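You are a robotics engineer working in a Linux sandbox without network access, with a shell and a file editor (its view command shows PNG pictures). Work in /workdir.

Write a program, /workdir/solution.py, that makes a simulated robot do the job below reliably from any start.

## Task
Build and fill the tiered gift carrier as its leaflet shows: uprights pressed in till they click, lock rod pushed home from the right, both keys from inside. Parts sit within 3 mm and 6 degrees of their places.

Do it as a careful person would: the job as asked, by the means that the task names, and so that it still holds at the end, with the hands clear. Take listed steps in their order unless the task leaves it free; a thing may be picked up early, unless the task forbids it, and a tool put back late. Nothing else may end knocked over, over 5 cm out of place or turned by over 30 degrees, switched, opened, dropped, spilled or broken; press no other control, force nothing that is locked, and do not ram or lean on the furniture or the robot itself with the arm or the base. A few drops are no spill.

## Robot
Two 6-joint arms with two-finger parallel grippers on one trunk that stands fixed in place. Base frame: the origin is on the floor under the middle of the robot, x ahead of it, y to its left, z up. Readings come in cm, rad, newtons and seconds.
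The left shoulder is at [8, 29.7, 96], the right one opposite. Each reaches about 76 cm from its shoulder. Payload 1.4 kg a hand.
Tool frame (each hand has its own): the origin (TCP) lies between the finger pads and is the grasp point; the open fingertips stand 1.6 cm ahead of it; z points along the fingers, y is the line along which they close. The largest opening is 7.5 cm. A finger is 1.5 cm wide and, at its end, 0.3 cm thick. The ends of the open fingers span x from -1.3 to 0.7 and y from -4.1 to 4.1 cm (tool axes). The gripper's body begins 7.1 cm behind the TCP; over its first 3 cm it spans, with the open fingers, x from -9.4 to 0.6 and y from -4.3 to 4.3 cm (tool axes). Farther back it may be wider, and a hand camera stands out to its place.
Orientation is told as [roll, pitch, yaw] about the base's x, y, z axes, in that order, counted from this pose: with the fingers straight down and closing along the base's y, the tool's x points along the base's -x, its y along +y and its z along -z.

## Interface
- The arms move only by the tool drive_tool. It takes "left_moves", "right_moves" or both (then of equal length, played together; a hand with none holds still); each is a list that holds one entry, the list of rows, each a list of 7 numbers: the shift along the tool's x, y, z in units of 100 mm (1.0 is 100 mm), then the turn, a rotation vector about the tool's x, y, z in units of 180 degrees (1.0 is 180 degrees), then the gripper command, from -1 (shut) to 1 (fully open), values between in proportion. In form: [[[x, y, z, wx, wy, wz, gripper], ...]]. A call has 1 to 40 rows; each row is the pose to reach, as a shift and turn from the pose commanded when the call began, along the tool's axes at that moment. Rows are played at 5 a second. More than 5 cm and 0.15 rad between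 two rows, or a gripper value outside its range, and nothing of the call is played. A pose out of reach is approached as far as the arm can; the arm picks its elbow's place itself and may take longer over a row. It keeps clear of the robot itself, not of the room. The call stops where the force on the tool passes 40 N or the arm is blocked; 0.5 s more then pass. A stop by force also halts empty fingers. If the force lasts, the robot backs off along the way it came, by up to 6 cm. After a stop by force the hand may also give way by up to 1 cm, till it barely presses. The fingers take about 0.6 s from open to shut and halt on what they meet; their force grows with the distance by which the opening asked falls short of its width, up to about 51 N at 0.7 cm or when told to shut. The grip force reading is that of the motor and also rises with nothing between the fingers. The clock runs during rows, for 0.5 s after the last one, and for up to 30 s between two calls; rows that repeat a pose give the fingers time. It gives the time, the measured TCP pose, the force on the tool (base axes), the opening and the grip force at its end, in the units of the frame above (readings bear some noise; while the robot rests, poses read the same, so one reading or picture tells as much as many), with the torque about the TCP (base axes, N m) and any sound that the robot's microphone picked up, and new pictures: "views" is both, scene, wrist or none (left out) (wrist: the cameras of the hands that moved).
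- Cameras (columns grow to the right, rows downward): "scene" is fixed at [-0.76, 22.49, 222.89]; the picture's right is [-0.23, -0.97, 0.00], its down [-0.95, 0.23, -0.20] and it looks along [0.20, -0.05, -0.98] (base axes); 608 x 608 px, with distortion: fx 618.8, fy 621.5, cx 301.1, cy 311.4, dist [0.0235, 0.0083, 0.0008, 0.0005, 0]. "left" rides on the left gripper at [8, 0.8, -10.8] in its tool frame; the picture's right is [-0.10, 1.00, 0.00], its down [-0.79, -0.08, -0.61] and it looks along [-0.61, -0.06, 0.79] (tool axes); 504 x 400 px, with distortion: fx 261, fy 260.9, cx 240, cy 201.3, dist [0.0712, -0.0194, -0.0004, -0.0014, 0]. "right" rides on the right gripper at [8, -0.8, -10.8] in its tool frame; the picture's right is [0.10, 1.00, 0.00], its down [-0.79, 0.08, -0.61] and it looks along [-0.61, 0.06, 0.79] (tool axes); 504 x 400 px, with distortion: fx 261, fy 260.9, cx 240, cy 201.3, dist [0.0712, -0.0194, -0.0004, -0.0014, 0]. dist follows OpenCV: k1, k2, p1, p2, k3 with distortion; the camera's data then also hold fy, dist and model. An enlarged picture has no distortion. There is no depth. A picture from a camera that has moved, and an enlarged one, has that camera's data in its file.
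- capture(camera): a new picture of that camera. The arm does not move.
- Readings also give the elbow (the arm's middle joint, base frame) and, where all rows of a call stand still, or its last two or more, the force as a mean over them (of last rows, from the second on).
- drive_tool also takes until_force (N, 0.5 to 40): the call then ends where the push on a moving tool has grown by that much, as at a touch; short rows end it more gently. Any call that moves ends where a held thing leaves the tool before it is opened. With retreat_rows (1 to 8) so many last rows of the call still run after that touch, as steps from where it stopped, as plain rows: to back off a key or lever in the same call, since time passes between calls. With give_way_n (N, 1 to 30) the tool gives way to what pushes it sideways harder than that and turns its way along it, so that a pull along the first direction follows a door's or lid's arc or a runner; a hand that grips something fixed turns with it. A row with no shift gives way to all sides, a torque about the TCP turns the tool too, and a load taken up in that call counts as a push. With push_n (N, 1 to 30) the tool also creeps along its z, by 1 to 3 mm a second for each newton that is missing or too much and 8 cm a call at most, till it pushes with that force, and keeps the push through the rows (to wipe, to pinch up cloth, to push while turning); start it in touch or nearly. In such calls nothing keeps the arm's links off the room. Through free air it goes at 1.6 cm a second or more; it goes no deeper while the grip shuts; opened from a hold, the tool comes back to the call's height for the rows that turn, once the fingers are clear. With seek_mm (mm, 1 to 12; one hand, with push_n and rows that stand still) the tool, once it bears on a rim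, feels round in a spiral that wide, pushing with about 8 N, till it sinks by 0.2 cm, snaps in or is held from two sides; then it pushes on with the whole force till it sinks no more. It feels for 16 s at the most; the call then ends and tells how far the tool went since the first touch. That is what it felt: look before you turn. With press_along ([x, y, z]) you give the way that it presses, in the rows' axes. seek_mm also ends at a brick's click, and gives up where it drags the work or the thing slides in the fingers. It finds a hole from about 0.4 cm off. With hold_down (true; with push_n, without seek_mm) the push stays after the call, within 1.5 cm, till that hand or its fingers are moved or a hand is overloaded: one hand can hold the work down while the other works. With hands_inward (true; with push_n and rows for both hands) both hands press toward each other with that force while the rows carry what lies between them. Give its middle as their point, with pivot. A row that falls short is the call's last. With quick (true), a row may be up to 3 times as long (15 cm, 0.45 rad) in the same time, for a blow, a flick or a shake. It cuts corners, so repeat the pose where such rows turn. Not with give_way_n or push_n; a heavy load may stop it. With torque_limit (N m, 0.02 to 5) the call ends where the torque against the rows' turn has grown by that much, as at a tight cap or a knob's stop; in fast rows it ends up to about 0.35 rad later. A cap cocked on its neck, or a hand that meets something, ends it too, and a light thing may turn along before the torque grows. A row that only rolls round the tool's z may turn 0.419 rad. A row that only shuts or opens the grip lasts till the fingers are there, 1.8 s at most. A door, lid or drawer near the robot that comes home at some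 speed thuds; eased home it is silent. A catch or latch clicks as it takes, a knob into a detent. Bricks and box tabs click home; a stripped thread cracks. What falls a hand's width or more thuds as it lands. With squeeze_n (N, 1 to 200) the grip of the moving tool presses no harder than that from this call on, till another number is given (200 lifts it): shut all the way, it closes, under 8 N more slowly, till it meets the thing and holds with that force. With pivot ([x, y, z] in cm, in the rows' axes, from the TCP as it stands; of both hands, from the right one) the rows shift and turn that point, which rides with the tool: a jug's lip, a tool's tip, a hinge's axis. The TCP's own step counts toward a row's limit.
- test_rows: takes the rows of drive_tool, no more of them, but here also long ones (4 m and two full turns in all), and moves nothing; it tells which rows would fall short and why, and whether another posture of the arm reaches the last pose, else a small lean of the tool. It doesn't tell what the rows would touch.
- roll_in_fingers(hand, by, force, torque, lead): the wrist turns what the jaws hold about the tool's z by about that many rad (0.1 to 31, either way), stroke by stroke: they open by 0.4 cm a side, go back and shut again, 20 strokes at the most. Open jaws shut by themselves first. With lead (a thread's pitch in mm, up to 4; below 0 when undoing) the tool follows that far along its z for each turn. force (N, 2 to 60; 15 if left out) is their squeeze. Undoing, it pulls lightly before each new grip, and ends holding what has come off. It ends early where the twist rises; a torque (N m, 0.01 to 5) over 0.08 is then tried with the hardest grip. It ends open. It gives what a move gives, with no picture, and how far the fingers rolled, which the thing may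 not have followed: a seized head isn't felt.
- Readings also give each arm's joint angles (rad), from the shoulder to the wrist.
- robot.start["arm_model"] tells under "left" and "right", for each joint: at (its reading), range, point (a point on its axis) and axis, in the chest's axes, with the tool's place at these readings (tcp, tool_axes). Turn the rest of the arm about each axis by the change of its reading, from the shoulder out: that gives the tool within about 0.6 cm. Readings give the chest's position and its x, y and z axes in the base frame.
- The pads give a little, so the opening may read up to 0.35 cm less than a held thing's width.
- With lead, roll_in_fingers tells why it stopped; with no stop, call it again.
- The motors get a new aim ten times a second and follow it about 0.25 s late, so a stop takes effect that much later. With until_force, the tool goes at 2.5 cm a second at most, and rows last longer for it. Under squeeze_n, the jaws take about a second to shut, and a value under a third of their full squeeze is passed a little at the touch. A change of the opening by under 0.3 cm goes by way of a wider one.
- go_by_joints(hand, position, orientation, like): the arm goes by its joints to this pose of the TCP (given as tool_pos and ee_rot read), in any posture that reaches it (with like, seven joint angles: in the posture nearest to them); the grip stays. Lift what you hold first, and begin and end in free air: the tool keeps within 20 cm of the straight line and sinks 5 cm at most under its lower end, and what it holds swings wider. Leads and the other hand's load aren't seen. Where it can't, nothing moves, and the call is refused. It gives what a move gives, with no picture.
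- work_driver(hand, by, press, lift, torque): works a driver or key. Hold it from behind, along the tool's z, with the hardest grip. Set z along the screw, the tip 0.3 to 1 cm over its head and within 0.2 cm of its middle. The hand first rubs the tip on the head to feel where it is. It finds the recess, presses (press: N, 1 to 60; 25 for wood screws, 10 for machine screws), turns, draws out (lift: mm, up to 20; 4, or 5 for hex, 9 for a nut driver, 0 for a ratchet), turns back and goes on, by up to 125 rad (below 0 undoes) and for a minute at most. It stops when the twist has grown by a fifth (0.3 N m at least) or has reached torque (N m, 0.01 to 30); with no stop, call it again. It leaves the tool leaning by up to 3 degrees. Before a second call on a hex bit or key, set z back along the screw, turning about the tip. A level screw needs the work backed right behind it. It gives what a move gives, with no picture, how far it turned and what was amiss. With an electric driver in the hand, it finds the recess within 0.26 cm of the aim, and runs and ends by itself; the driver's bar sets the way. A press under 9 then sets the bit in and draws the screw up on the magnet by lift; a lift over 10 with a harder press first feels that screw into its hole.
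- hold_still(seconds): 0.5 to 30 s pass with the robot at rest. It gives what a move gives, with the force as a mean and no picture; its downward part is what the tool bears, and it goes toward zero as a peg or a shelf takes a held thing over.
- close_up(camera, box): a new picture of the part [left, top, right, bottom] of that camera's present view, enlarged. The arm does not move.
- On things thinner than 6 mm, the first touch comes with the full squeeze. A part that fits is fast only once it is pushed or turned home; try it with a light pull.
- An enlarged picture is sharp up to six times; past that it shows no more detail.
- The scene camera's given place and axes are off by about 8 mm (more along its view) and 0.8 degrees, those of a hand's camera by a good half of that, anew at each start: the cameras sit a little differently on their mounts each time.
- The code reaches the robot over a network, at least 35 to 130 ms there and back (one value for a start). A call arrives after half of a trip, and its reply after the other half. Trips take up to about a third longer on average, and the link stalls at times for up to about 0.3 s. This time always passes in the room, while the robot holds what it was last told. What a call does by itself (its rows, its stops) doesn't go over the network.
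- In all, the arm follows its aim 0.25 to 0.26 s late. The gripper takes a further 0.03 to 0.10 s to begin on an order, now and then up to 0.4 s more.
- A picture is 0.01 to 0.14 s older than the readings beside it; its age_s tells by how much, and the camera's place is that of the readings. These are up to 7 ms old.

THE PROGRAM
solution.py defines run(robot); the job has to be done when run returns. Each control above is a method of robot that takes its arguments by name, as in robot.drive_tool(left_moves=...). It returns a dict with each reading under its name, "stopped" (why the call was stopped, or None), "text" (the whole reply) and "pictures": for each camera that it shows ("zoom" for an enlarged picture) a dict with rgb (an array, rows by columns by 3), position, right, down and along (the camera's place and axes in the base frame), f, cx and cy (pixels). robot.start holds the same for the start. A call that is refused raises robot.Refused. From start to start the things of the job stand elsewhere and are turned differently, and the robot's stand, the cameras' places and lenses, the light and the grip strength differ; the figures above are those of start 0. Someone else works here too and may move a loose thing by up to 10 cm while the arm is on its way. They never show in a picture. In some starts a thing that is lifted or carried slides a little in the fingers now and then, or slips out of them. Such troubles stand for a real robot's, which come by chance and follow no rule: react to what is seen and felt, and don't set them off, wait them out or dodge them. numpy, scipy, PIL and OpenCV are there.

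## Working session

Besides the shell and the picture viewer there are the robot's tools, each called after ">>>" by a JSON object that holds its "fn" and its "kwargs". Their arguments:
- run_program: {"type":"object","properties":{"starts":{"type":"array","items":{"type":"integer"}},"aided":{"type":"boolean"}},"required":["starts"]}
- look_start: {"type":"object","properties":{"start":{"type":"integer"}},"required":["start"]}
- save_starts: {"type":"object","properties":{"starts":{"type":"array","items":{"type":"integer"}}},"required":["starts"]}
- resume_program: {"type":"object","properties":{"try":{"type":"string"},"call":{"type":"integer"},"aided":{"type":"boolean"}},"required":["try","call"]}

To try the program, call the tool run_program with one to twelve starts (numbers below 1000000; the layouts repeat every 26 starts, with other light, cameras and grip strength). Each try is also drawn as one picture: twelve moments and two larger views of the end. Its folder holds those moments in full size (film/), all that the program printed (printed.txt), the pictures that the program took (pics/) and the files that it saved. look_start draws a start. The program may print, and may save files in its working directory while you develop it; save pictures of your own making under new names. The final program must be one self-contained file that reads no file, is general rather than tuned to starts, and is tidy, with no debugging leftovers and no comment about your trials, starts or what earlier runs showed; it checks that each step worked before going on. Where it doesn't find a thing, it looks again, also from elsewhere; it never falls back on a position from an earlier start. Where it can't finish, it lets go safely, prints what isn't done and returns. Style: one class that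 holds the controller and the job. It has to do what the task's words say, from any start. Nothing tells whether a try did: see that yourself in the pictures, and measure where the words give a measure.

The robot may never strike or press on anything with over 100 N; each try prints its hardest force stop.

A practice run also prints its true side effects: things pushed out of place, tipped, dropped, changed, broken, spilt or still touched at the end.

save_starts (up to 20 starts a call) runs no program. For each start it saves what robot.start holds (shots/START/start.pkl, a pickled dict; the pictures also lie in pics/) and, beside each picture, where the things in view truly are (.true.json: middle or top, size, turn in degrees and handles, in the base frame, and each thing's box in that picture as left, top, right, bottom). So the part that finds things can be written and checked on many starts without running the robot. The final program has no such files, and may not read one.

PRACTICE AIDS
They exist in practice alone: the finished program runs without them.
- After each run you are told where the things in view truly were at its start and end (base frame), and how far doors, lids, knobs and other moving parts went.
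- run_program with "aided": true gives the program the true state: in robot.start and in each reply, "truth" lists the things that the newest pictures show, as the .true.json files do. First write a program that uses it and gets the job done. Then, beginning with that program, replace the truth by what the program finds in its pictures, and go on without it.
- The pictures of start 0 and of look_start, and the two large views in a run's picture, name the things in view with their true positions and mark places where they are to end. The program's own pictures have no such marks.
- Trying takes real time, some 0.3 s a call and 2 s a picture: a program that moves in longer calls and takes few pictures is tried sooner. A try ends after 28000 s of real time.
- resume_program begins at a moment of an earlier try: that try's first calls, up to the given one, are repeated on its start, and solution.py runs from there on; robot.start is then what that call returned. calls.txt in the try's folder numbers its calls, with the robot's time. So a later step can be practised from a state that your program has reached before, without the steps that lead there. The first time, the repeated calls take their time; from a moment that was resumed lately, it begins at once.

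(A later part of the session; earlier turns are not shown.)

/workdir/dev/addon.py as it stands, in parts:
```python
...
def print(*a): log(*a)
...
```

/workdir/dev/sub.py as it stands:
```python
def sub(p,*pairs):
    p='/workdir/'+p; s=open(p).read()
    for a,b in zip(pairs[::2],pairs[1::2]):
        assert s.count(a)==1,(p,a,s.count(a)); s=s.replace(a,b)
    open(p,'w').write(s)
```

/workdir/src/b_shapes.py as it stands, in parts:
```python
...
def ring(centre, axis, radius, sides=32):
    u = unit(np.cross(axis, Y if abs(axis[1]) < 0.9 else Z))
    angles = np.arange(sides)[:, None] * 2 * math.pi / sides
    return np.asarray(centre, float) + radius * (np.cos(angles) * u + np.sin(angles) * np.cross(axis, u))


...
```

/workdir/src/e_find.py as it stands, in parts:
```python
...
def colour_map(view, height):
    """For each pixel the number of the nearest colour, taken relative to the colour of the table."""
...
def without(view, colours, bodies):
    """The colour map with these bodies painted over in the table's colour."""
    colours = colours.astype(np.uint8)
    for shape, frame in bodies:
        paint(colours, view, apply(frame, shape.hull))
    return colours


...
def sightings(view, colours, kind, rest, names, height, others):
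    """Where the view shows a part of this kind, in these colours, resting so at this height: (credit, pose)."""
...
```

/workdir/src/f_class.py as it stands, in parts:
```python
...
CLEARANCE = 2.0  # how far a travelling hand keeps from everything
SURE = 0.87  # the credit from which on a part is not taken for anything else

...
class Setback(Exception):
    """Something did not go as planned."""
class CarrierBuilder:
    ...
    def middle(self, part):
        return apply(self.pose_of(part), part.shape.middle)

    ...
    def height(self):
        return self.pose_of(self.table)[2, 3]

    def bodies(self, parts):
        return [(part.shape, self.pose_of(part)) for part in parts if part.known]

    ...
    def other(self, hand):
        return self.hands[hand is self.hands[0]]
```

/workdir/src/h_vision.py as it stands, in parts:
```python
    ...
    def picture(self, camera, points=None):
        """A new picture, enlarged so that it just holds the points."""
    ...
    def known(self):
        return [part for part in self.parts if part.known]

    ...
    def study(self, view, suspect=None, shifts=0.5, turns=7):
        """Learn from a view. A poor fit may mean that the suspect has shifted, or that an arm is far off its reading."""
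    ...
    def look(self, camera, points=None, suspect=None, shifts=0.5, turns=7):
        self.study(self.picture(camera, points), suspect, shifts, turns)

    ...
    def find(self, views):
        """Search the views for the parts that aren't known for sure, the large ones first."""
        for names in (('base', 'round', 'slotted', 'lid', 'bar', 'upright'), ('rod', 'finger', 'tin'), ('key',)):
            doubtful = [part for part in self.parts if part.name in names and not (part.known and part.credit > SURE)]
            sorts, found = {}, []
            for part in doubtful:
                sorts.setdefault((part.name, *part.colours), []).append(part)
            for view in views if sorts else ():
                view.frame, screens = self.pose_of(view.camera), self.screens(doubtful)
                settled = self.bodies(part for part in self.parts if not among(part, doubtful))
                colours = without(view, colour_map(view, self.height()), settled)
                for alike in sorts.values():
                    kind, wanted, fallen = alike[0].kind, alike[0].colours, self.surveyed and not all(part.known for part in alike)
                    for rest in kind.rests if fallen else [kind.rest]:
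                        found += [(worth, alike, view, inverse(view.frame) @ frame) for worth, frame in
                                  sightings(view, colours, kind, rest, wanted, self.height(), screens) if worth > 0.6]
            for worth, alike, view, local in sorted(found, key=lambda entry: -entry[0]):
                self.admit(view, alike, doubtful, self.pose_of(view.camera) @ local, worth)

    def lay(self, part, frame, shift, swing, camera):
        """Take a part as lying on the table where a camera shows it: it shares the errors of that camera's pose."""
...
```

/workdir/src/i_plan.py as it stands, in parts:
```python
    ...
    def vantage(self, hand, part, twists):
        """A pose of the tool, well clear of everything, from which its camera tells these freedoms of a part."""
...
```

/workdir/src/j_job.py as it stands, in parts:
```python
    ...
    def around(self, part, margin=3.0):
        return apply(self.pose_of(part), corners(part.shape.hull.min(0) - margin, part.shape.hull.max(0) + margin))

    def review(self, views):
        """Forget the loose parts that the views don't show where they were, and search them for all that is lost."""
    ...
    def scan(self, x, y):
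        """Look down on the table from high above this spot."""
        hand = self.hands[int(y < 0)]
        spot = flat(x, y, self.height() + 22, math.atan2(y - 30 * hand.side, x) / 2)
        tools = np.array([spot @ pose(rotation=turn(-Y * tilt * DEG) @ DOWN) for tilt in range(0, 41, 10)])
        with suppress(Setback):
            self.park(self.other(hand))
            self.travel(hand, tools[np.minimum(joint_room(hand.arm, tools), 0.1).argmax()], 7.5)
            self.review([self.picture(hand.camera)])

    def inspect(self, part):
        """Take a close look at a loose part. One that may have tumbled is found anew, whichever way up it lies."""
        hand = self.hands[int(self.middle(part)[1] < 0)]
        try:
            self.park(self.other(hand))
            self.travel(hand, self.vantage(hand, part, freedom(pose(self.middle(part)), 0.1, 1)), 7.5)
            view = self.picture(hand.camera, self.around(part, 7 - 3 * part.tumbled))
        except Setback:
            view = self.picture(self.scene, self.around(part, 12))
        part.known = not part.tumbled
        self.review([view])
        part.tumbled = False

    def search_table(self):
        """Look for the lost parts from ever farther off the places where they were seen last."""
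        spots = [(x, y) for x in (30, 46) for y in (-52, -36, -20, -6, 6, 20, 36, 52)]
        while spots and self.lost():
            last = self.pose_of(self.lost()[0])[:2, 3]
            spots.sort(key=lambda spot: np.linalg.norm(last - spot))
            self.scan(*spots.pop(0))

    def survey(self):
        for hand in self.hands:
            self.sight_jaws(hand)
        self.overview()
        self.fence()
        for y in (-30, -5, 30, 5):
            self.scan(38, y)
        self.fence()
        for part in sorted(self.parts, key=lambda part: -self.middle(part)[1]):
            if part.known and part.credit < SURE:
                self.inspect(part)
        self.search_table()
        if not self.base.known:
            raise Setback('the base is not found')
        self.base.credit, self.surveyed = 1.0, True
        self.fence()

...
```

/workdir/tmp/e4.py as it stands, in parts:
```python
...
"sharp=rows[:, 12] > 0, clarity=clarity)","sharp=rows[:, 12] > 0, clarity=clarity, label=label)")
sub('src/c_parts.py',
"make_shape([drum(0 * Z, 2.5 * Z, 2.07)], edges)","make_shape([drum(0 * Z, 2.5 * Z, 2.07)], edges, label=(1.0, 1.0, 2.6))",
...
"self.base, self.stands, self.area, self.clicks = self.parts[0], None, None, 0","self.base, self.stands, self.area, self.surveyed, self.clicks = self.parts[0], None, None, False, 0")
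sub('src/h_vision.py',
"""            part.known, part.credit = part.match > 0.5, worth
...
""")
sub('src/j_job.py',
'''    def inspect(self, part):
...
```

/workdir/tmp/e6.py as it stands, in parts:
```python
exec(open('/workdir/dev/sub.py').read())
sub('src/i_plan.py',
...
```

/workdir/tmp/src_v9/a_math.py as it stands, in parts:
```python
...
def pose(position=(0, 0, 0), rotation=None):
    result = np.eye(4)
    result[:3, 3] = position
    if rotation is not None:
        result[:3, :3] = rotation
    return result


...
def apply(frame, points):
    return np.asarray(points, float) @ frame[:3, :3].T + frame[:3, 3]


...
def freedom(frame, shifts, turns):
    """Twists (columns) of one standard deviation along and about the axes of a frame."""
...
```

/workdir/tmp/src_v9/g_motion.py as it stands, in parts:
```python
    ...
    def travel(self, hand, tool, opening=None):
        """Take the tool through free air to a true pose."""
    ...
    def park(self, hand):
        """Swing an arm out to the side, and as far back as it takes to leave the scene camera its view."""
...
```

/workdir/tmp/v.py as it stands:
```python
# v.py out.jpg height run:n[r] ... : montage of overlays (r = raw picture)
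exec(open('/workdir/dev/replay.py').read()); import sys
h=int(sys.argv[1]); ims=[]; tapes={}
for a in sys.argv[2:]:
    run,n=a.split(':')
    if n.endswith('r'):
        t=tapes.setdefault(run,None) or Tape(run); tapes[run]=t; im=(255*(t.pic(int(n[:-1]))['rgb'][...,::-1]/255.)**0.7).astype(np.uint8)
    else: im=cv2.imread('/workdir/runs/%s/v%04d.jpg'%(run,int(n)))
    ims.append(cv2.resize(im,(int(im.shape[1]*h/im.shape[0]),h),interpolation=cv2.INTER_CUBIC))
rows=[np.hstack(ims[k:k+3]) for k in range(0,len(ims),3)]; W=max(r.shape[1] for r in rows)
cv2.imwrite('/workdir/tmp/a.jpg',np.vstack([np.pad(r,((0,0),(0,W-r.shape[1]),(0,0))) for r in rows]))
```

View /workdir/tmp/a.jpg

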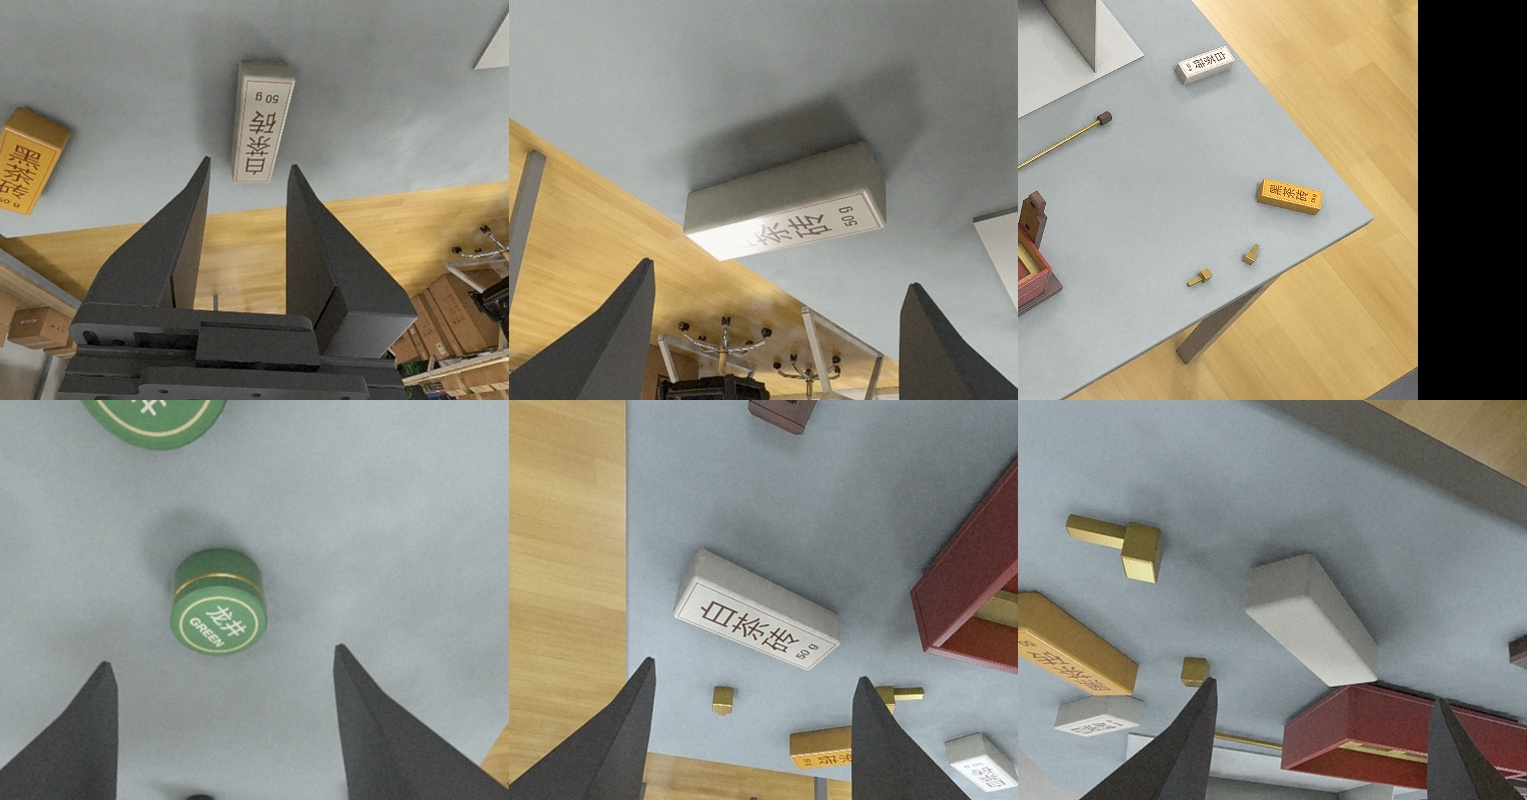

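```bash
cd /workdir && grep -E "FOUND|SEEN|RIGHTING|END|trouble|drop failed|NO TILT|SETBACK" runs/037_start48/log.txt | cut -c1-160 | head -60; awk '$1>=56 && $1<=75' runs/037_start48/log.txt | cut -c1-300 | head -40
```

```text
  41  129.3  127 NO TILT
  51  147.2  172 FOUND key 0 0.96 [48.61 -32.04 74.81]
  54  183.4  193 SEEN key True 0 0.95 [48.61 -32.07 74.82]
  54  183.4  193 FOUND key 0 0.96 [39.85 -33.97 74.82]
  56  192.8  205 SEEN key True 0 0.96 [39.78 -34.03 74.86]
 562 1949.2 1608 END key [('key', 0), ('key', 0)]
 574 1968.9 1628 NO TILT
 642 2207.7 1809 FOUND tin 0 0.99 [40.22 -13.75 75.41]
 648 2227.1 1821 SEEN tin True 0 0.95 [40.17 -13.71 75.40]
 845 2897.6 2393 FOUND finger 2 0.63 [58.53 -19.69 75.63]
 849 2920.7 2409 SEEN finger False 2 0.63 [58.54 -19.68 75.62]
 857 2936.7 2435 FOUND finger 2 0.62 [58.54 -19.69 75.62]
 861 2959.7 2452 SEEN finger False 2 0.62 [58.55 -19.69 75.62]
 869 2975.2 2477 FOUND finger 2 0.61 [58.55 -19.68 75.62]
 873 2996.7 2493 SEEN finger False 2 0.61 [58.55 -19.68 75.61]
 881 3012.5 2515 FOUND finger 2 0.61 [58.55 -19.68 75.62]
 885 3034.0 2529 SEEN finger False 2 0.61 [58.56 -19.67 75.61]
 893 3049.5 2550 FOUND finger 2 0.63 [58.56 -19.67 75.61]
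 897 3070.9 2563 SEEN finger False 2 0.63 [58.56 -19.67 75.61]
 897 3070.9 2563 END tin [('tin', 0), ('tin', 0), ('tin', 0), ('tin', 0)]
 921 3118.4 2621 FOUND finger 0 0.76 [58.57 -20.20 75.23]
 925 3147.6 2637 SEEN finger True 0 0.86 [58.56 -20.17 75.23]
 925 3147.6 2637 FOUND finger 0 0.99 [32.63 -23.86 75.23]
 928 3159.0 2645 SEEN finger True 0 0.88 [32.66 -23.90 75.22]
 928 3159.0 2645 END finger [('finger', 0), ('finger', 0), ('finger', 0)]
 953 3210.2 2717 FOUND key 2 0.85 [52.84 -4.94 74.83]
 957 3245.2 2736 SEEN key True 2 0.92 [52.83 -4.98 74.83]
 957 3245.2 2738 RIGHTING 2 ('right', '14.8', 1.6, '[0.49 0.11 -0.87]', [2]) 2s
 979 3283.8 2771 RIGHTING 2 ('right', '11.5', 1.6, '[-0.08 0.49 -0.87]', [3]) 1s
1000 3315.1 2799 RIGHTING 3 ('right', '3.9', 1.4, '[0.28 -0.65 -0.71]', [0]) 1s
1024 3350.6 2826 FOUND key 0 1.00 [28.73 -40.12 74.93]
1027 3356.7 2838 SEEN key True 0 0.91 [28.75 -40.03 74.93]
1027 3356.7 2838 END key [('key', 0), ('key', 0)]
1039 3381.7 2854 NO TILT
1049 3397.8 2875 FOUND tin 0 0.99 [38.03 -11.84 75.39]
1053 3418.1 2885 SEEN tin True 0 0.94 [38.02 -11.81 75.39]
1053 3418.1 2885 END tin [('tin', 0), ('tin', 0), ('tin', 0), ('tin', 0)]
1066 3438.5 2900 NO TILT
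1077 3461.0 2925 FOUND finger 0 0.92 [47.09 -12.29 75.24]
1081 3482.2 2938 SEEN finger True 0 0.83 [47.03 -12.24 75.24]
1081 3482.2 2938 END finger [('finger', 0), ('finger', 0), ('finger', 0)]
1094 3505.0 2951 NO TILT
1103 3517.7 2987 FOUND key 0 0.95 [31.91 -41.61 74.95]
1106 3548.8 3007 SEEN key True 0 0.83 [31.91 -41.61 74.95]
1106 3548.8 3007 END key [('key', 0), ('key', 0)]
  56  192.8  199   see right f404 0.2s slotted:0.96/96(1.4) finger:0.97/85(2.2) key:0.93/77(1.6)
  56  192.8  205   see right f404 0.1s key:0.86/85(1.6)
  56  192.8  205 SEEN key True 0 0.96 [39.78 -34.03 74.86]
  56  192.8  205 >recover
  56  192.8  205   >overview
  56  192.8  205     >park left
  56  192.8  205     >park right
  56  192.8  205       >travel right [6.01 -54.99 100.00]
  58  208.0  212         mv r 37 cmd [-34.79 -26.12 18.49] got [-34.69 -26.18 18.38] lead [-0.02 0.08 0.26] F [ 0.2  1.  -1.7] op 7.47/7.50   
  59  208.0  213     see scene f1016 0.3s base:0.94/542(0.0) upright:0.97/151(0.0) upright:0.96/144(0.0) round:0.98/442(0.0) tin:0.97/87(0.0) slotted:0.98/441(0.0) lid:0.97/341(0.0) rod:1.00/90(0.2) bar:0.98/177(0.0) key:0.93/27(0.1) key:0.97/16(0.2)
  60  208.0  215     see scene f1016 0.3s base:0.94/542(0.0) upright:0.97/151(0.0) upright:0.94/144(0.0) round:0.98/442(0.0) tin:0.95/87(0.0) slotted:0.98/441(0.0) lid:0.97/341(0.0) rod:1.00/90(0.1) bar:0.98/177(0.0) key:0.93/27(0.1) key:0.97/16(0.1)
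  63  208.0  219     see scene f1150 0.1s base:0.97/80(0.0) upright:0.98/137(0.0) slotted:0.98/499(0.0) finger:0.89/85(0.1) finger:0.99/64(0.0) rod:1.00/77(0.0) key:0.96/30(0.1) key:0.97/35(0.1)
  63  208.0  219     see scene f1111 0.3s base:0.95/593(0.0) upright:0.97/165(0.0) upright:0.83/157(0.0) round:0.98/300(0.0) tin:0.98/5(0.0) slotted:0.97/483(0.0) lid:0.99/225(0.0) rod:1.00/99(0.0) bar:0.98/193(0.0) key:0.95/29(0.0) key:0.96/24(0.1)
  63  208.0  219     see scene f1079 0.2s base:0.96/257(0.1) upright:0.83/149(0.1) round:0.98/486(0.1) tin:0.98/92(0.1) tin:0.98/93(0.1) tin:0.99/95(0.1) tin:0.97/97(0.1) lid:0.98/410(0.0) bar:0.98/138(0.0)
  63  208.0  226   >search_table
  63  208.0  226     >scan  
  63  208.0  226       >park left
  63  208.0  226       >travel right [46.00 -20.00 96.07] 
  66  226.7  233         mv r 42 cmd [41.71 39.21 -3.60] got [41.67 39.25 -3.17] lead [0.02 0.03 -0.17] F [2.3 0.4 0. ] op 7.47/7.50   
  67  226.7  234       see right f266 0.5s base:0.95/254(0.6) slotted:0.97/503(1.0) lid:0.95/74(0.4) rod:1.00/58(1.1) bar:0.98/132(0.6) key:0.97/32(1.0)
  67  226.7  237     >scan  
  67  226.7  237       >park left
  67  226.7  237       >travel right [46.00 -6.00 96.07] 
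  68  232.5  242         mv r 9 cmd [-0.72 14.82 0.47] got [-0.60 14.80 0.39] lead [-0.09 0.05 -0.09] F [-1.8 -2.  -1.4] op 7.47/7.50   
  69  232.5  244       see right f266 0.6s base:0.94/300(2.0) round:0.95/29(2.3) tin:0.89/54(3.2) slotted:0.97/188(2.1) lid:0.97/296(2.8) rod:1.00/85(2.4) bar:0.99/143(2.6)
  69  232.5  247     >scan  
  69  232.5  247       >park left
  69  232.5  247       >travel right [46.00 -36.00 96.06] 
  70  240.7  250         mv r 18 cmd [1.20 -31.94 -0.49] got [1.11 -31.85 -0.95] lead [-0.00 -0.04 0.37] F [-0.5  0.7 -0.4] op 7.47/7.50   
  71  240.7  252       see right f266 0.4s slotted:0.95/455(2.7) finger:0.96/34(3.3) rod:1.00/50(2.6) bar:0.99/43(2.5) key:0.82/35(2.9)
  71  240.7  255     >scan  
  71  240.7  255       >park left
  71  240.7  255       >travel right [30.00 -20.00 96.07] 
  72  248.8  258         mv r 18 cmd [-16.51 16.72 -0.43] got [-16.53 16.61 -0.15] lead [0.02 0.07 0.09] F [-1.8 -0.3  0.6] op 7.47/7.50   
  73  248.8  261       see right f266 1.7s base:0.86/307(2.2) upright:0.97/103(1.7) upright:0.87/9(2.3) round:0.90/43(2.9) tin:0.95/21(3.8) slotted:0.91/177(1.7) finger:0.86/76(1.1) finger:0.99/49(1.1) lid:0.96/94(3.2) rod:1.00/35(2.2) bar:0.94/38(2.7) key:0.83/29(1.5) key:0.91/33(1.2)
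  73  248.8  265     >scan  
  73  248.8  265       >park left
  73  248.8  265       >travel right [30.00 -6.00 96.08] 
  74  257.1  268         mv r 14 cmd [-1.03 14.97 -0.15] got [-1.00 15.08 0.03] lead [-0.01 -0.03 -0.09] F [-0.1 -0.5  0.2] op 7.47/7.50   
  75  257.1  270       see right f266 0.9s base:0.81/367(0.9) upright:0.80/134(1.2) upright:0.97/84(1.2) round:0.96/149(1.0) tin:0.81/4(1.5) slotted:0.95/282(1.6) lid:0.92/37(0.5) rod:1.00/13(1.5) bar:0.97/110(0.8) key:0.98/7(1.8)
```

```bash
cd /workdir && awk '$1<=50' runs/037_start48/log.txt | grep -vE "mv [lr]" | cut -c1-260 | head -70; python3 - <<'E'
import json,glob
f=sorted(glob.glob('/workdir/runs/037_start48/*'))
print([x.split('/')[-1] for x in f if not x.split('/')[-1].startswith(('v','ck'))])
E
```

```text
   0    0.0    0 >survey
   1    0.0    1   see left f501 0.1s jaw:0.97/97(4.2) jaw:0.92/104(3.3)
   2    0.0    2   see right f499 0.2s jaw:0.94/102(7.6) jaw:0.99/92(7.9)
   2    0.0    2   >overview
   2    0.0    2     >park left
   2    0.0    2       >travel left [6.01 55.01 100.00]
   4    9.2    6     >park right
   4    9.2    6       >travel right [6.01 -54.99 100.00]
   9   16.8   34     see scene f1075 0.2s lid:0.98/408(7.9)
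   9   16.8   35     see scene f1136 0.2s slotted:0.98/551(2.7)
   9   16.8   35     see scene f1103 0.2s bar:0.98/192(3.2)
   9   16.8   35     see scene f1103 0.1s upright:0.97/164(2.0)
   9   16.8   35     see scene f1075 0.2s round:0.98/485(1.5)
   9   16.8   36     see scene f1075 0.2s upright:0.83/152(1.0)
   9   16.8   36     see scene f1103 0.3s base:0.94/588(1.9)
   9   16.8   49     see scene f1136 0.1s finger:0.99/63(0.2)
   9   16.8   49     see scene f1075 0.1s tin:0.97/93(0.3)
   9   16.8   49     see scene f1103 0.1s rod:1.00/102(0.2)
   9   16.8   49     see scene f1075 0.1s tin:0.98/91(0.2)
   9   16.8   50     see scene f1075 0.1s tin:0.98/96(0.3)
   9   16.8   50     see scene f1075 0.1s tin:0.97/94(0.4)
   9   16.8   50     see scene f1136 0.1s finger:0.91/82(0.4)
   9   16.8   50     see scene f1136 0.1s finger:0.90/84(0.3)
   9   16.8   59     see scene f1136 0.1s key:0.98/30(0.1)
   9   16.8   59     see scene f1136 0.1s key:0.95/26(0.1)
   9   16.8   59   >scan  
   9   16.8   59     >park left
   9   16.8   59     >travel right [38.00 -30.00 95.98] 
  12   50.3   71     see right f266 0.4s base:0.95/200(10.6) upright:0.96/84(10.3) slotted:0.98/433(4.8) finger:0.84/32(18.7) finger:0.93/72(18.2) finger:0.98/50(15.0) rod:1.00/37(24.8) bar:0.98/85(25.4) key:0.95/40(9.2) key:0.92/30(12.0)
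  12   50.3   72   >scan  
  12   50.3   72     >park left
  12   50.3   72     >travel right [38.00 -5.00 95.76] 
  14   55.8   76     see right f266 0.7s base:0.91/561(7.7) upright:0.98/20(8.2) upright:0.96/57(8.3) round:0.89/201(8.1) tin:0.90/36(8.2) tin:0.94/44(8.5) slotted:0.96/412(7.5) finger:0.91/77(6.9) lid:0.96/115(7.6) rod:1.00/79(6.8) bar:0.98/111(7.2)
  14   55.8   76   >scan  
  14   55.8   76     >park right
  14   55.8   76       >travel right [6.01 -54.99 100.00]
  17   69.0   82     >travel left [38.00 30.00 95.89] 
  20   77.8   87     see left f266 0.4s base:0.87/443(19.5) upright:0.97/23(22.6) upright:0.59/59(15.4) round:0.95/454(11.7) tin:0.97/40(9.7) tin:0.88/71(6.3) tin:0.99/58(5.7) lid:0.97/261(13.5) rod:1.00/23(27.6) bar:0.93/77(20.2)
  20   77.8   88   >scan  
  20   77.8   88     >park right
  20   77.8   88     >travel left [38.00 5.00 95.99] 
  22   83.3   93     see left f266 1.2s base:0.95/529(8.1) upright:0.98/64(8.8) round:0.99/91(6.8) slotted:0.91/435(9.6) finger:0.83/29(10.0) lid:0.94/269(7.0) rod:1.00/23(9.9) bar:0.99/118(8.2) key:0.94/44(9.7) key:0.88/22(10.8)
  22   83.3   93   >inspect upright
  22   83.3   93     >park right
  22   83.3   94     >travel left [26.41 28.43 86.00] 
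  25   93.1  100     see left f317 0.7s base:0.90/309(1.9) upright:0.97/55(2.1) upright:0.97/200(1.3) round:0.96/314(1.3) slotted:0.97/148(2.6) finger:0.80/15(2.9) lid:0.96/116(1.9) rod:1.00/27(2.9) bar:0.93/60(2.2)
  25   93.1  101   >search_table
  26   96.0  102 >take key
  26   96.0  102   >reach_for key
  26   96.0  102     >park left
  26   96.0  102       >travel left [6.01 55.01 100.00]
  29  107.3  109     >travel right [29.45 -16.85 80.78] 
  34  120.8  118     see right f266 0.4s upright:0.99/56(1.7) slotted:0.34/364(2.0) finger:0.99/18(2.2) finger:0.97/53(2.2) rod:1.00/55(2.4) key:0.98/50(1.9) key:0.28/11(2.2)
  34  120.8  119     see right f266 1.1s upright:0.82/61(4.6) slotted:0.42/389(4.6) finger:0.62/18(4.6) finger:0.97/52(4.7) rod:0.90/57(4.6) key:0.98/50(2.1) key:0.32/9(4.7)
  35  120.8  121     see right f481 0.1s upright:0.99/48(0.5) finger:0.96/32(0.2) key:0.92/91(0.5)
  37  124.5  122     see right f429 0.5s upright:0.97/47(1.3) finger:0.11/10(2.0) finger:0.99/33(1.5) key:0.93/92(1.3) key:0.01/0(1.7)
  38  126.2  123   <reach_for [[ 0.95 -0.   -0.31  0.93]
  41  129.3  126   see right f386 0.4s upright:0.96/36(0.9) finger:0.33/98(1.3) finger:0.98/5(1.3) finger:0.99/60(1.1) rod:1.00/16(1.4) key:0.96/83(1.1) key:0.68/8(1.2)
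  41  129.3  127   see right f386 0.5s upright:0.96/36(0.9) finger:0.34/98(1.4) finger:0.98/5(1.4) finger:0.99/60(1.2) rod:1.00/16(1.5) key:0.95/83(1.0) key:0.77/8(1.3)
  41  129.3  127 NO TILT
  41  129.3  127 >travel right [48.96 -32.97 80.99]
  44  138.2  134 >recover
  44  138.2  134   >overview
  44  138.2  134     >park left
  44  138.2  134     >park right
  44  138.2  134       >travel right [6.01 -54.99 100.00]
  47  147.2  139     see scene f1016 0.3s base:0.94/542(0.1) upright:0.97/151(0.1) upright:0.95/143(0.2) round:0.98/442(0.2) tin:0.96/87(0.2) finger:0.39/74(0.0) lid:0.98/341(0.1) rod:0.55/94(0.0) bar:0.98/177(0.0) key:0.34/21(0.0)
  48  147.2  141     see scene f1016 0.3s base:0.94/542(0.1) upright:0.97/151(0.1) upright:0.95/143(0.2) round:0.98/442(0.1) tin:0.95/87(0.2) finger:0.35/74(0.0) lid:0.97/341(0.0) rod:0.52/94(0.0) bar:0.98/177(0.0) key:0.39/21(0.1)
['calls.txt', 'film', 'film.png', 'log.txt', 'pics', 'printed.txt', 'raw.pkl', 'solution.py']
```

```bash
cd /workdir && OMP_NUM_THREADS=1 python3 tmp/v.py 450 037_start48:7r 037_start48:12r 037_start48:22r 037_start48:34r 037_start48:41r 037_start48:61r; awk '$1>=26 && $1<=47' runs/037_start48/log.txt | grep -E "mv [lr]" | cut -c1-200; cat runs/037_start48/printed.txt | head
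```

```text
  29  107.3  109         mv l 41 cmd [-20.88 26.11 14.02] got [-20.62 26.19 14.01] lead [-0.13 -0.10 0.05] F [-0.2 -0.5 -1. ] op 7.51/7.50   
  30  108.6  110       mv r 1 cmd [0.00 0.00 0.00] got [0.05 0.01 0.00] lead [-0.05 0.06 0.07] F [ 1.   0.6 -0.3] op 2.41/2.40   
  33  120.8  116       mv r 50 cmd [25.23 42.75 -18.83] got [25.14 42.86 -18.75] lead [0.04 -0.04 -0.01] F [ 0.7 -0.5 -0.6] op 2.41/2.40   
  36  124.5  121     mv r 4 cmd [0.51 -0.86 -2.91] got [0.61 -0.76 -2.77] lead [-0.06 -0.15 -0.15] F [0.  0.1 0.5] op 2.41/2.40   
  38  126.2  123     mv r 3 cmd [0.32 -0.77 -2.03] got [0.35 -0.80 -2.00] lead [-0.10 -0.12 -0.19] F [-0.3  0.3  0.1] op 2.41/2.40   
  39  127.8  124   mv r 1 cmd [0.00 0.00 0.00] got [-0.07 -0.01 -0.06] lead [-0.03 -0.11 -0.13] F [-0.1 -0.4  3.1] op 1.33/0.00 squeeze_n  
  40  129.3  125   mv r 4 cmd [0.02 0.01 3.02] got [-0.18 -0.29 2.60] lead [0.17 0.19 0.30] F [-0.1  1.  -1.3] op 1.33/0.00   
  43  137.0  133   mv r 21 cmd [19.52 -15.42 2.33] got [19.63 -15.26 2.72] lead [0.07 0.03 -0.10] F [-1.3  0.  -0.3] op 1.33/0.00   
  44  138.2  134 mv r 1 cmd [0.00 0.00 0.00] got [0.06 0.02 0.09] lead [0.01 0.01 -0.19] F [ 0.1 -0.4  0.3] op 7.47/7.50   
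  46  147.2  137         mv r 37 cmd [-44.89 -25.59 18.33] got [-44.87 -25.81 18.11] lead [-0.01 0.24 0.03] F [ 0.3 -1.1  0.2] op 7.47/7.50   
```

View /workdir/tmp/a.jpg

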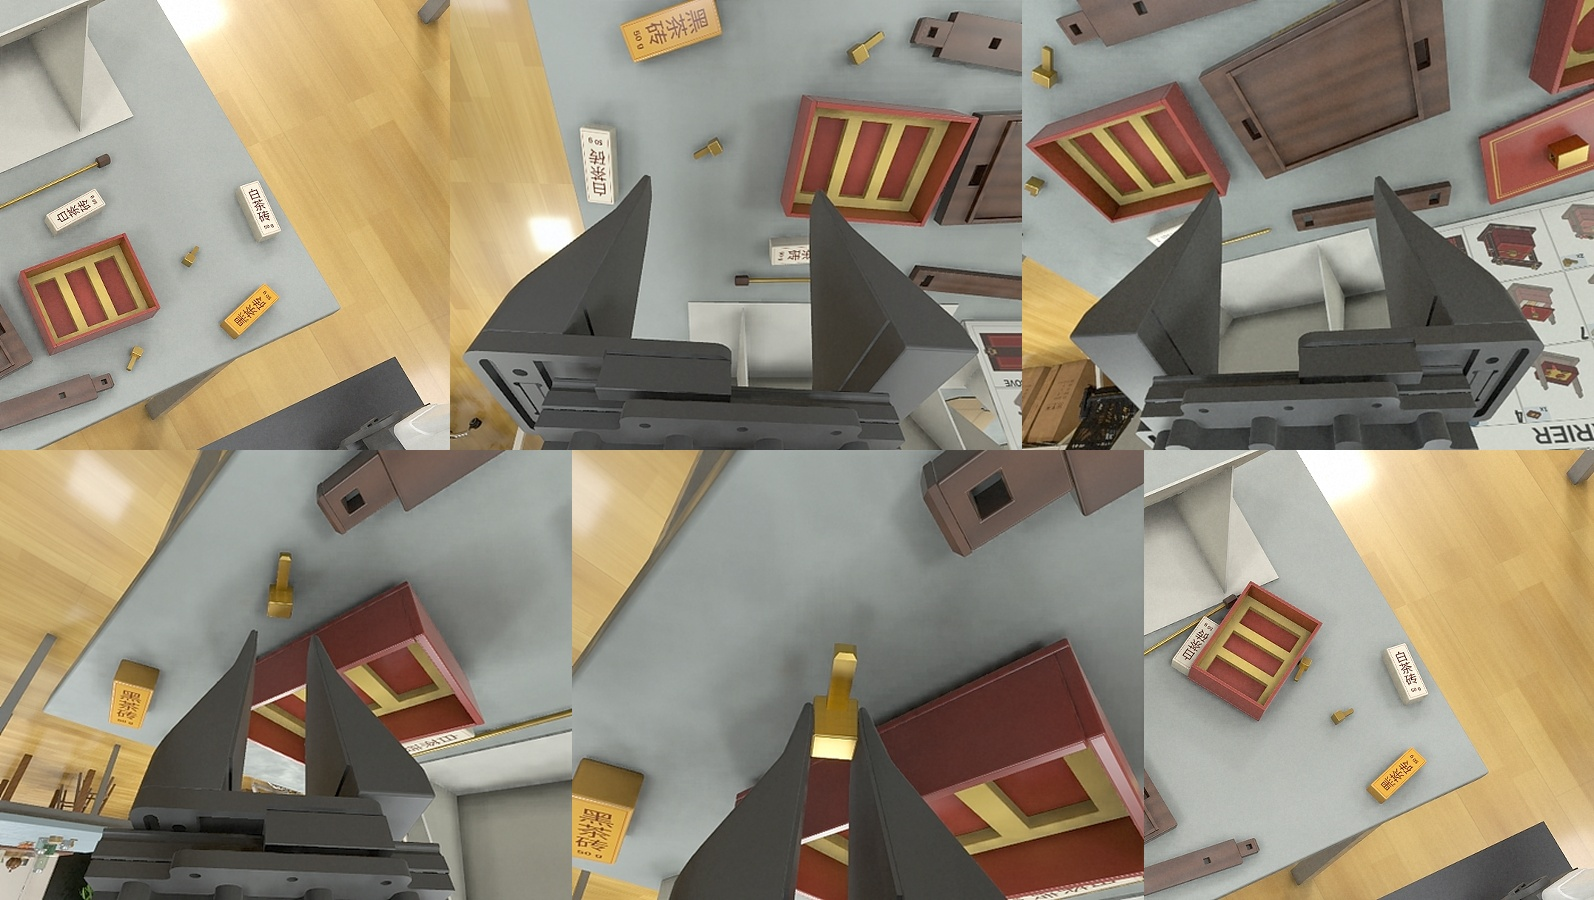

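```bash
cd /workdir && cat > tmp/fa.py <<'E'
import glob,re
n=0
for f in sorted(glob.glob('runs/03[0-7]*/log.txt')+glob.glob('runs/02[89]*/log.txt')):
    L=open(f).read().split('\n'); state=0
    for i,l in enumerate(L):
        if '>reach_for' in l: state=1; target=l.split()[-1]
        elif state==1 and ' see ' in l and 'f26' in l:
            state=0; n+=1
            cands=[l]+[m for m in L[i+1:i+4] if m.split()[:1]==l.split()[:1] and 'f26' in m and 'RETH' not in m]
            use=cands[-1] if any('RETHOUGHT' in m and m.split()[0]==l.split()[0] for m in L[i+1:i+5]) else l
            bad=[(a,float(b),int(c)) for a,b,c in re.findall(r'(\w+):([\d.]+)/(\d+)',use) if float(b)<0.6 and int(c)>15]
            if bad: print(f.split('/')[1],l.split()[0],target,bad,'MOVED' if any('it has been moved' in m for m in L[i:i+14]) else '')
print(n)
E
python3 tmp/fa.py
```

```text
029_start54 100 upright [('upright', 0.06, 159), ('key', 0.13, 54)] MOVED
029_start56 155 upright [('upright', 0.44, 130)] MOVED
029_start56 179 upright [('bar', 0.44, 61)] 
029_start56 268 upright [('base', 0.34, 424), ('upright', 0.14, 101)] MOVED
029_start56 317 upright [('base', 0.16, 431), ('upright', 0.15, 145), ('tin', 0.51, 32), ('lid', 0.45, 148)] MOVED
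029_start57 27 upright [('upright', 0.15, 162)] MOVED
029_start57 415 finger [('rod', 0.56, 45)] 
029_start61 423 finger [('rod', 0.57, 34)] 
029_start63 288 tin [('tin', 0.22, 99), ('bar', 0.33, 143)] MOVED
029_start64 304 slotted [('tin', 0.43, 57)] 
032_start105 72 upright [('lid', 0.58, 184)] 
032_start109 654 bar [('bar', 0.23, 105)] MOVED
032_start54 72 upright [('round', 0.32, 269)] 
032_start54 425 finger [('finger', 0.57, 43)] 
032_start56 124 round [('finger', 0.56, 41)] 
032_start56 255 tin [('finger', 0.4, 64)] 
032_start62 324 slotted [('tin', 0.59, 21)] 
032_start62 825 key [('key', 0.15, 51)] MOVED
032_start89 352 finger [('key', 0.22, 17)] 
032_start89 672 bar [('upright', 0.28, 19)] 
036_start17 335 tin [('lid', 0.56, 183)] 
036_start17 743 key [('bar', 0.59, 26)] 
036_start18 245 tin [('lid', 0.2, 200)] 
036_start19 327 slotted [('tin', 0.45, 72), ('tin', 0.42, 42)] 
036_start20 172 tin [('lid', 0.55, 19)] 
036_start22 794 bar [('upright', 0.54, 37)] 
036_start40 822 key [('key', 0.31, 30)] MOVED
036_start40 836 key [('key', 0.33, 46)] MOVED
036_start40 849 key [('key', 0.38, 34)] MOVED
036_start40 862 key [('key', 0.39, 42)] MOVED
036_start40 875 key [('key', 0.31, 51)] MOVED
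036_start40 888 key [('key', 0.56, 29)] MOVED
036_start40 903 key [('key', 0.3, 46)] MOVED
036_start42 149 upright [('lid', 0.51, 26)] 
037_start43 157 finger [('tin', 0.34, 26)] 
037_start48 34 key [('slotted', 0.34, 364)] 
037_start48 1031 tin [('lid', 0.55, 91)] 
454
```

```bash
cd /workdir && OMP_NUM_THREADS=1 python3 tmp/v.py 400 032_start54:72 036_start18:245 036_start17:335 032_start105:72 036_start19:327 032_start56:255; for a in 032_start54:72 036_start18:245; do r=${a%:*}; n=${a#*:}; awk -v n=$n '$1>=n && $1<=n+40' runs/$r/log.txt | grep -E " see |SETBACK|>(recover|do)" | cut -c1-220 | head -9; echo; done
```

```text
  72  252.8  263         see left f266 1.6s base:0.91/129(2.6) upright:0.95/140(3.8) round:0.32/269(3.6) tin:0.86/44(5.4) tin:0.89/46(5.4) lid:0.86/75(3.6)
  72  252.8  264         see left f266 1.1s base:0.91/129(2.6) upright:0.95/140(3.9) round:0.32/269(3.7) tin:0.85/44(5.8) tin:0.86/46(5.9) lid:0.86/75(3.6)
  73  252.8  268         see left f334 0.1s base:0.32/105(0.3) upright:0.60/158(0.3) tin:0.86/55(0.4) tin:0.93/6(0.3) tin:0.91/57(0.4) lid:0.52/238(0.2)
  73  252.8  268         see left f334 0.6s base:0.32/105(0.1) upright:0.96/158(0.9) tin:0.86/55(0.3) tin:0.93/6(0.2) tin:0.89/57(0.4) lid:0.53/239(0.1)
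  73  252.8  269         see left f334 0.5s base:0.92/102(1.1) upright:0.96/158(1.0) tin:0.75/55(1.1) tin:0.93/6(1.0) tin:0.74/57(1.1) lid:0.56/235(1.0)
  75  257.4  272         see left f266 1.1s base:0.86/76(1.4) upright:0.96/141(0.8) tin:0.69/45(1.0) tin:0.81/47(0.8) lid:0.49/211(1.6)
  79  261.7  276       see left f266 0.7s base:0.93/49(1.4) upright:0.93/143(0.7) tin:0.83/46(1.9) tin:0.29/9(2.1) tin:0.89/31(1.8) lid:0.40/195(1.9)
  79  261.7  276       see left f266 0.6s base:0.93/49(1.8) upright:0.94/143(0.7) tin:0.83/46(2.8) tin:0.34/9(3.4) tin:0.91/31(2.4) lid:0.39/196(2.9)
  82  272.9  290       see left f266 0.7s base:0.86/218(4.6) upright:0.84/113(4.1) upright:0.91/143(0.3) slotted:0.89/63(4.8) finger:0.98/40(4.9) lid:0.22/3(3.6) rod:1.00/59(5.3) bar:0.97/143(4.3) key:0.89/17(4.6)

 245  469.0  742         see left f266 0.8s tin:0.90/117(0.6) lid:0.20/200(0.5)
 245  469.0  742         see left f266 0.2s tin:0.92/117(1.4) lid:0.15/204(1.7)
 246  469.0  744         see left f444 0.2s tin:0.92/123(0.3)
 248  471.7  746         see left f398 0.3s tin:0.89/123(1.6)
 253  477.0  751       see left f383 0.6s tin:0.90/121(0.6)
 256  492.2  777       see left f382 1.2s base:0.97/155(2.4) upright:0.97/44(2.3) upright:0.93/118(2.1) round:0.95/386(2.2) tin:0.84/103(2.7) tin:0.89/120(0.3) rod:1.00/34(2.8) bar:0.90/61(2.1)
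 258  493.6  782           see scene f3496 2.2s base:0.98/185(0.8) upright:0.93/38(0.8) round:0.96/212(0.7) tin:0.98/101(0.5) bar:0.99/58(0.0)
 259  493.6  785           see left f266 0.9s base:0.97/201(0.2) upright:0.95/137(0.2) upright:0.96/110(0.2) round:0.96/401(0.2) tin:0.88/90(0.1) tin:0.66/116(0.0) slotted:0.84/33(0.2) rod:1.00/30(0.2) bar:0.92/36(0.2)
 259  493.6  787           see left f266 2.0s base:0.97/201(0.2) upright:0.95/137(0.2) upright:0.96/110(0.2) round:0.96/401(0.2) tin:0.88/90(0.1) tin:0.80/114(0.4) slotted:0.84/33(0.2) rod:1.00/30(0.2) bar:0.86/41(0.2)
```

View /workdir/tmp/a.jpg

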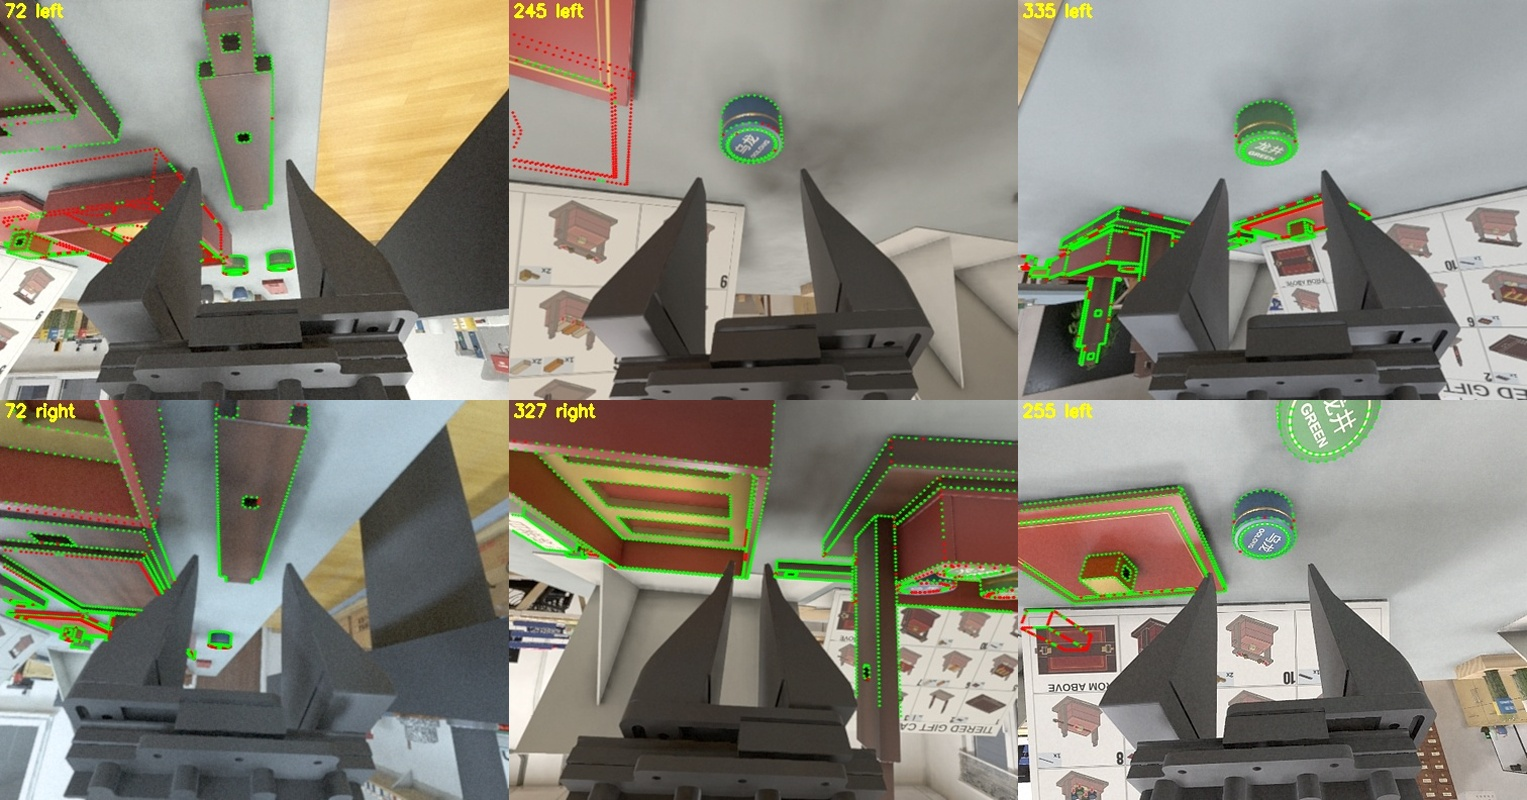

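```bash
cd /workdir && cat > tmp/fa2.py <<'E'
import glob,re
n=0;tot=0
for f in sorted(glob.glob('runs/03[2-6]*/log.txt')):
    L=open(f).read().split('\n'); inw=False; out=[]
    for i,l in enumerate(L):
        if 'see scene' in l and '>watch' in L[i-1]:
            n+=1; al=[(a,float(b),int(c)) for a,b,c in re.findall(r'(\w+):([\d.]+)/(\d+)',l) if int(c)>15]; tot+=len(al)
            bad=[x for x in al if x[1]<0.36]
            if bad: out.append((l.split()[0],bad))
    if out: print(f.split('/')[1],len(out),out[:5])
print(n,tot)
E
python3 tmp/fa2.py | cut -c1-300
```

```text
032_start109 6 [('746', [('bar', 0.29, 221)]), ('750', [('bar', 0.28, 212)]), ('761', [('bar', 0.29, 193)]), ('809', [('bar', 0.3, 51)]), ('814', [('bar', 0.29, 45)])]
032_start113 1 [('280', [('tin', 0.03, 27)])]
032_start54 2 [('83', [('lid', 0.24, 108)]), ('87', [('lid', 0.24, 108)])]
032_start62 3 [('61', [('upright', 0.18, 165)]), ('716', [('bar', 0.31, 238)]), ('779', [('key', 0.34, 64)])]
036_start19 1 [('65', [('upright', 0.29, 76)])]
036_start20 3 [('106', [('upright', 0.3, 158)]), ('423', [('finger', 0.33, 161)]), ('704', [('bar', 0.27, 255)])]
036_start22 2 [('131', [('round', 0.32, 211)]), ('846', [('key', 0.22, 79)])]
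036_start40 3 [('67', [('upright', 0.35, 85)]), ('490', [('rod', 0.11, 22)]), ('497', [('rod', 0.15, 27)])]
999 7169
```

```bash
cd /workdir && cp -r src tmp/src_v10 && cat dev/sub.py && python3 - <<'E'
exec(open('dev/sub.py').read())
s=open('src/j_job.py').read()
a=s.index("    def inspect(self, part):"); b=s.index("    def search_table(self):")
new='''    def close_view(self, part, margin):
        """A picture of a loose part: from a hand if one gets there, or else from above."""
        hand = self.hands[int(self.middle(part)[1] < 0)]
        try:
            self.park(self.other(hand))
            self.travel(hand, self.vantage(hand, part, freedom(pose(self.middle(part)), 0.1, 1)), 7.5)
            return self.picture(hand.camera, self.around(part, margin))
        except Setback:
            return self.picture(self.scene, self.around(part, 12))

    def guesses(self, part, view):
        """For each way that a part can rest, its best sighting near where it is thought to be: (credit, pose, view)."""
        others, screens, best = [other for other in self.parts if other is not part], self.screens([part]), []
        colours = without(view, colour_map(view, self.height()), self.bodies(others))
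        for rest in part.kind.rests:
            near = [(worth, frame, view) for worth, frame in
                    sightings(view, colours, part.kind, rest, part.colours, self.height(), screens)
                    if np.linalg.norm(apply(frame, part.shape.middle) - self.middle(part)) < 1 + part.shape.radius]
            best.append(max([(FAINT, None, view)] + near, key=lambda guess: guess[0]))
        return best

    def identify(self, part):
        """Find out which way up a part lies that may have tumbled, from above and from close by together."""
        for hand in self.hands:
            self.park(hand)
        above = self.guesses(part, self.picture(self.scene, self.around(part, 4)))
        close = self.guesses(part, view := self.close_view(part, 4))
        pair = max(zip(above, close), key=lambda pair: pair[0][0] + pair[1][0])
        worth, frame, source = max(pair, key=lambda guess: guess[0])
        if worth > FAINT:
            self.lay(part, frame, 0.5, 4, source.camera)
        self.study(view)
        part.known, part.tumbled = worth > FAINT or part.match > 0.6, False

'''
s=s[:a]+new+s[b:]
open('src/j_job.py','w').write(s)
sub('src/j_job.py',"                self.inspect(part)\n        self.search_table()","                self.review([self.close_view(part, 7)])\n        self.search_table()",
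 "                        self.inspect(part)\n","                        self.identify(part)\n",
"""        self.review([self.picture(hand.camera)])
        for back in (2.0, 0.0):
            if part.known:
                self.look(hand.camera, self.around(part), part, (0.5, 0.5, 0), (0, 0, 7))
                part.known = part.match > 0.5
""","""        spots = [(other, self.middle(other)) for other in self.known()]
        self.review([self.picture(hand.camera), self.picture(self.scene, ring(self.middle(part), Z, 20))])
        if any(not other.known or np.linalg.norm(self.middle(other) - spot) > 2 for other, spot in spots):
            raise Setback('something has been moved')
        for back in (2.0, 0.0):
            self.look(hand.camera, self.around(part), part, (0.5, 0.5, 0), (0, 0, 7))
            part.known = part.match > 0.5
""")
sub('src/h_vision.py',"screens) if worth > 0.6]","screens) if worth > FAINT]")
sub('src/c_parts.py',"SURE = 0.87 ","FAINT = 0.6  # the credit up to which a sighting is passed over\nSURE = 0.87 ")
E
grep -n "inspect" src/*.py dev/*.py | cut -c1-150; cat dev/full.py
```

```text
def sub(p,*pairs):
    p='/workdir/'+p; s=open(p).read()
    for a,b in zip(pairs[::2],pairs[1::2]):
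        assert s.count(a)==1,(p,a,s.count(a)); s=s.replace(a,b)
    open(p,'w').write(s)
dev/conf.py:19:                    c.say('FOUND',p.name,rest_no(c,p),'%.2f'%p.credit,f3(c.middle(p))); c.inspect(p); c.say('SEEN',p.name,p.known,rest_
dev/conf_drop.py:19:                    c.say('FOUND',p.name,rest_no(c,p),'%.2f'%p.credit,f3(c.middle(p))); c.inspect(p); c.say('SEEN',p.name,p.known,
dev/conf_full.py:1:WRAP='survey overview scan take choose withdraw let_go set_down put_away advance snap_in line_up insert do park travel recover push
exec(open('/workdir/dev/lib.py').read())
exec(compile(''.join(open(f).read() for f in sorted(glob.glob('/workdir/src/[f-z]_*.py'))),'class','exec'))
import json
def ck(pat):
    class U(pickle.Unpickler):
        def find_class(s,m,n): return globals().get(n) or super().find_class(m,n)
    d=U(open(sorted(glob.glob(pat))[-1],'rb')).load(); c=CarrierBuilder.__new__(CarrierBuilder); c.__dict__=d['d']; c.robot=Record(start=d['start'])
    c.kinds,old,c.steps=all_kinds(),c.steps,leaflet()
    for a,b in zip(c.steps,old):
        if hasattr(b,'part'): a.part,a.seat,a.done=b.part,b.seat,b.done
    for p in c.parts: p.kind=c.kinds[p.name]; p.shape=p.kind.shape
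    f=CarrierBuilder(c.robot); c.links,c.palm,c.jaws=f.links,f.palm,f.jaws
    for k,v in f.__dict__.items(): c.__dict__.setdefault(k,v)
    for a,b in zip(c.hands+c.parts,f.hands+f.parts):
        for k,v in b.__dict__.items(): a.__dict__.setdefault(k,1.0 if k=='credit' else v)
    if c.area is None: c.fence()
    return c
def shot(c,run,n):
    "the view of call n of a run, with the readings of then"
    R=raw(run); e=[e for e in R if e['n']==n and e['name']=='close_up'][0]; c.note([x['r'] for x in R if x['n']<n and x['name']=='drive_tool'][-1])
    k=[x['n'] for x in R if x['name']=='close_up'].index(n); d=glob.glob('/workdir/runs/%s*'%run)[0]
    f=sorted(glob.glob(d+'/pics/*zoom.json'),key=lambda f:int(os.path.basename(f).split('_')[0]))[-len([x for x in R if x['name']=='close_up']):][k]
    p=json.load(open(f)); p['rgb']=cv2.imread(f[:-4]+'png')[...,::-1]; cam=c.scene if e['kw']['camera']=='scene' else [h.camera for h in c.hands if h.name==e['kw']['camera']][0]
    v=make_view(p,c.pose_of(cam)); v.camera=cam; return v
def wire(view,bodies,im=None,col=(0,255,255)):
    if im is None: im=(255*(view.rgb[...,::-1]/255.)**0.7).astype(np.uint8).copy()
    for shape,F in bodies:
        for piece in shape.pieces:
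            u,dp=project(view,apply(F,piece))
            if dp.min()>2: cv2.polylines(im,[cv2.convexHull(u.round().astype(np.int32))],True,col,1,cv2.LINE_AA)
    return imTraceback (most recent call last):
  File "<stdin>", line 57, in <module>
  File "<string>", line 4, in sub
AssertionError: ('/workdir/src/c_parts.py', 'SURE = 0.87 ', 0)
```

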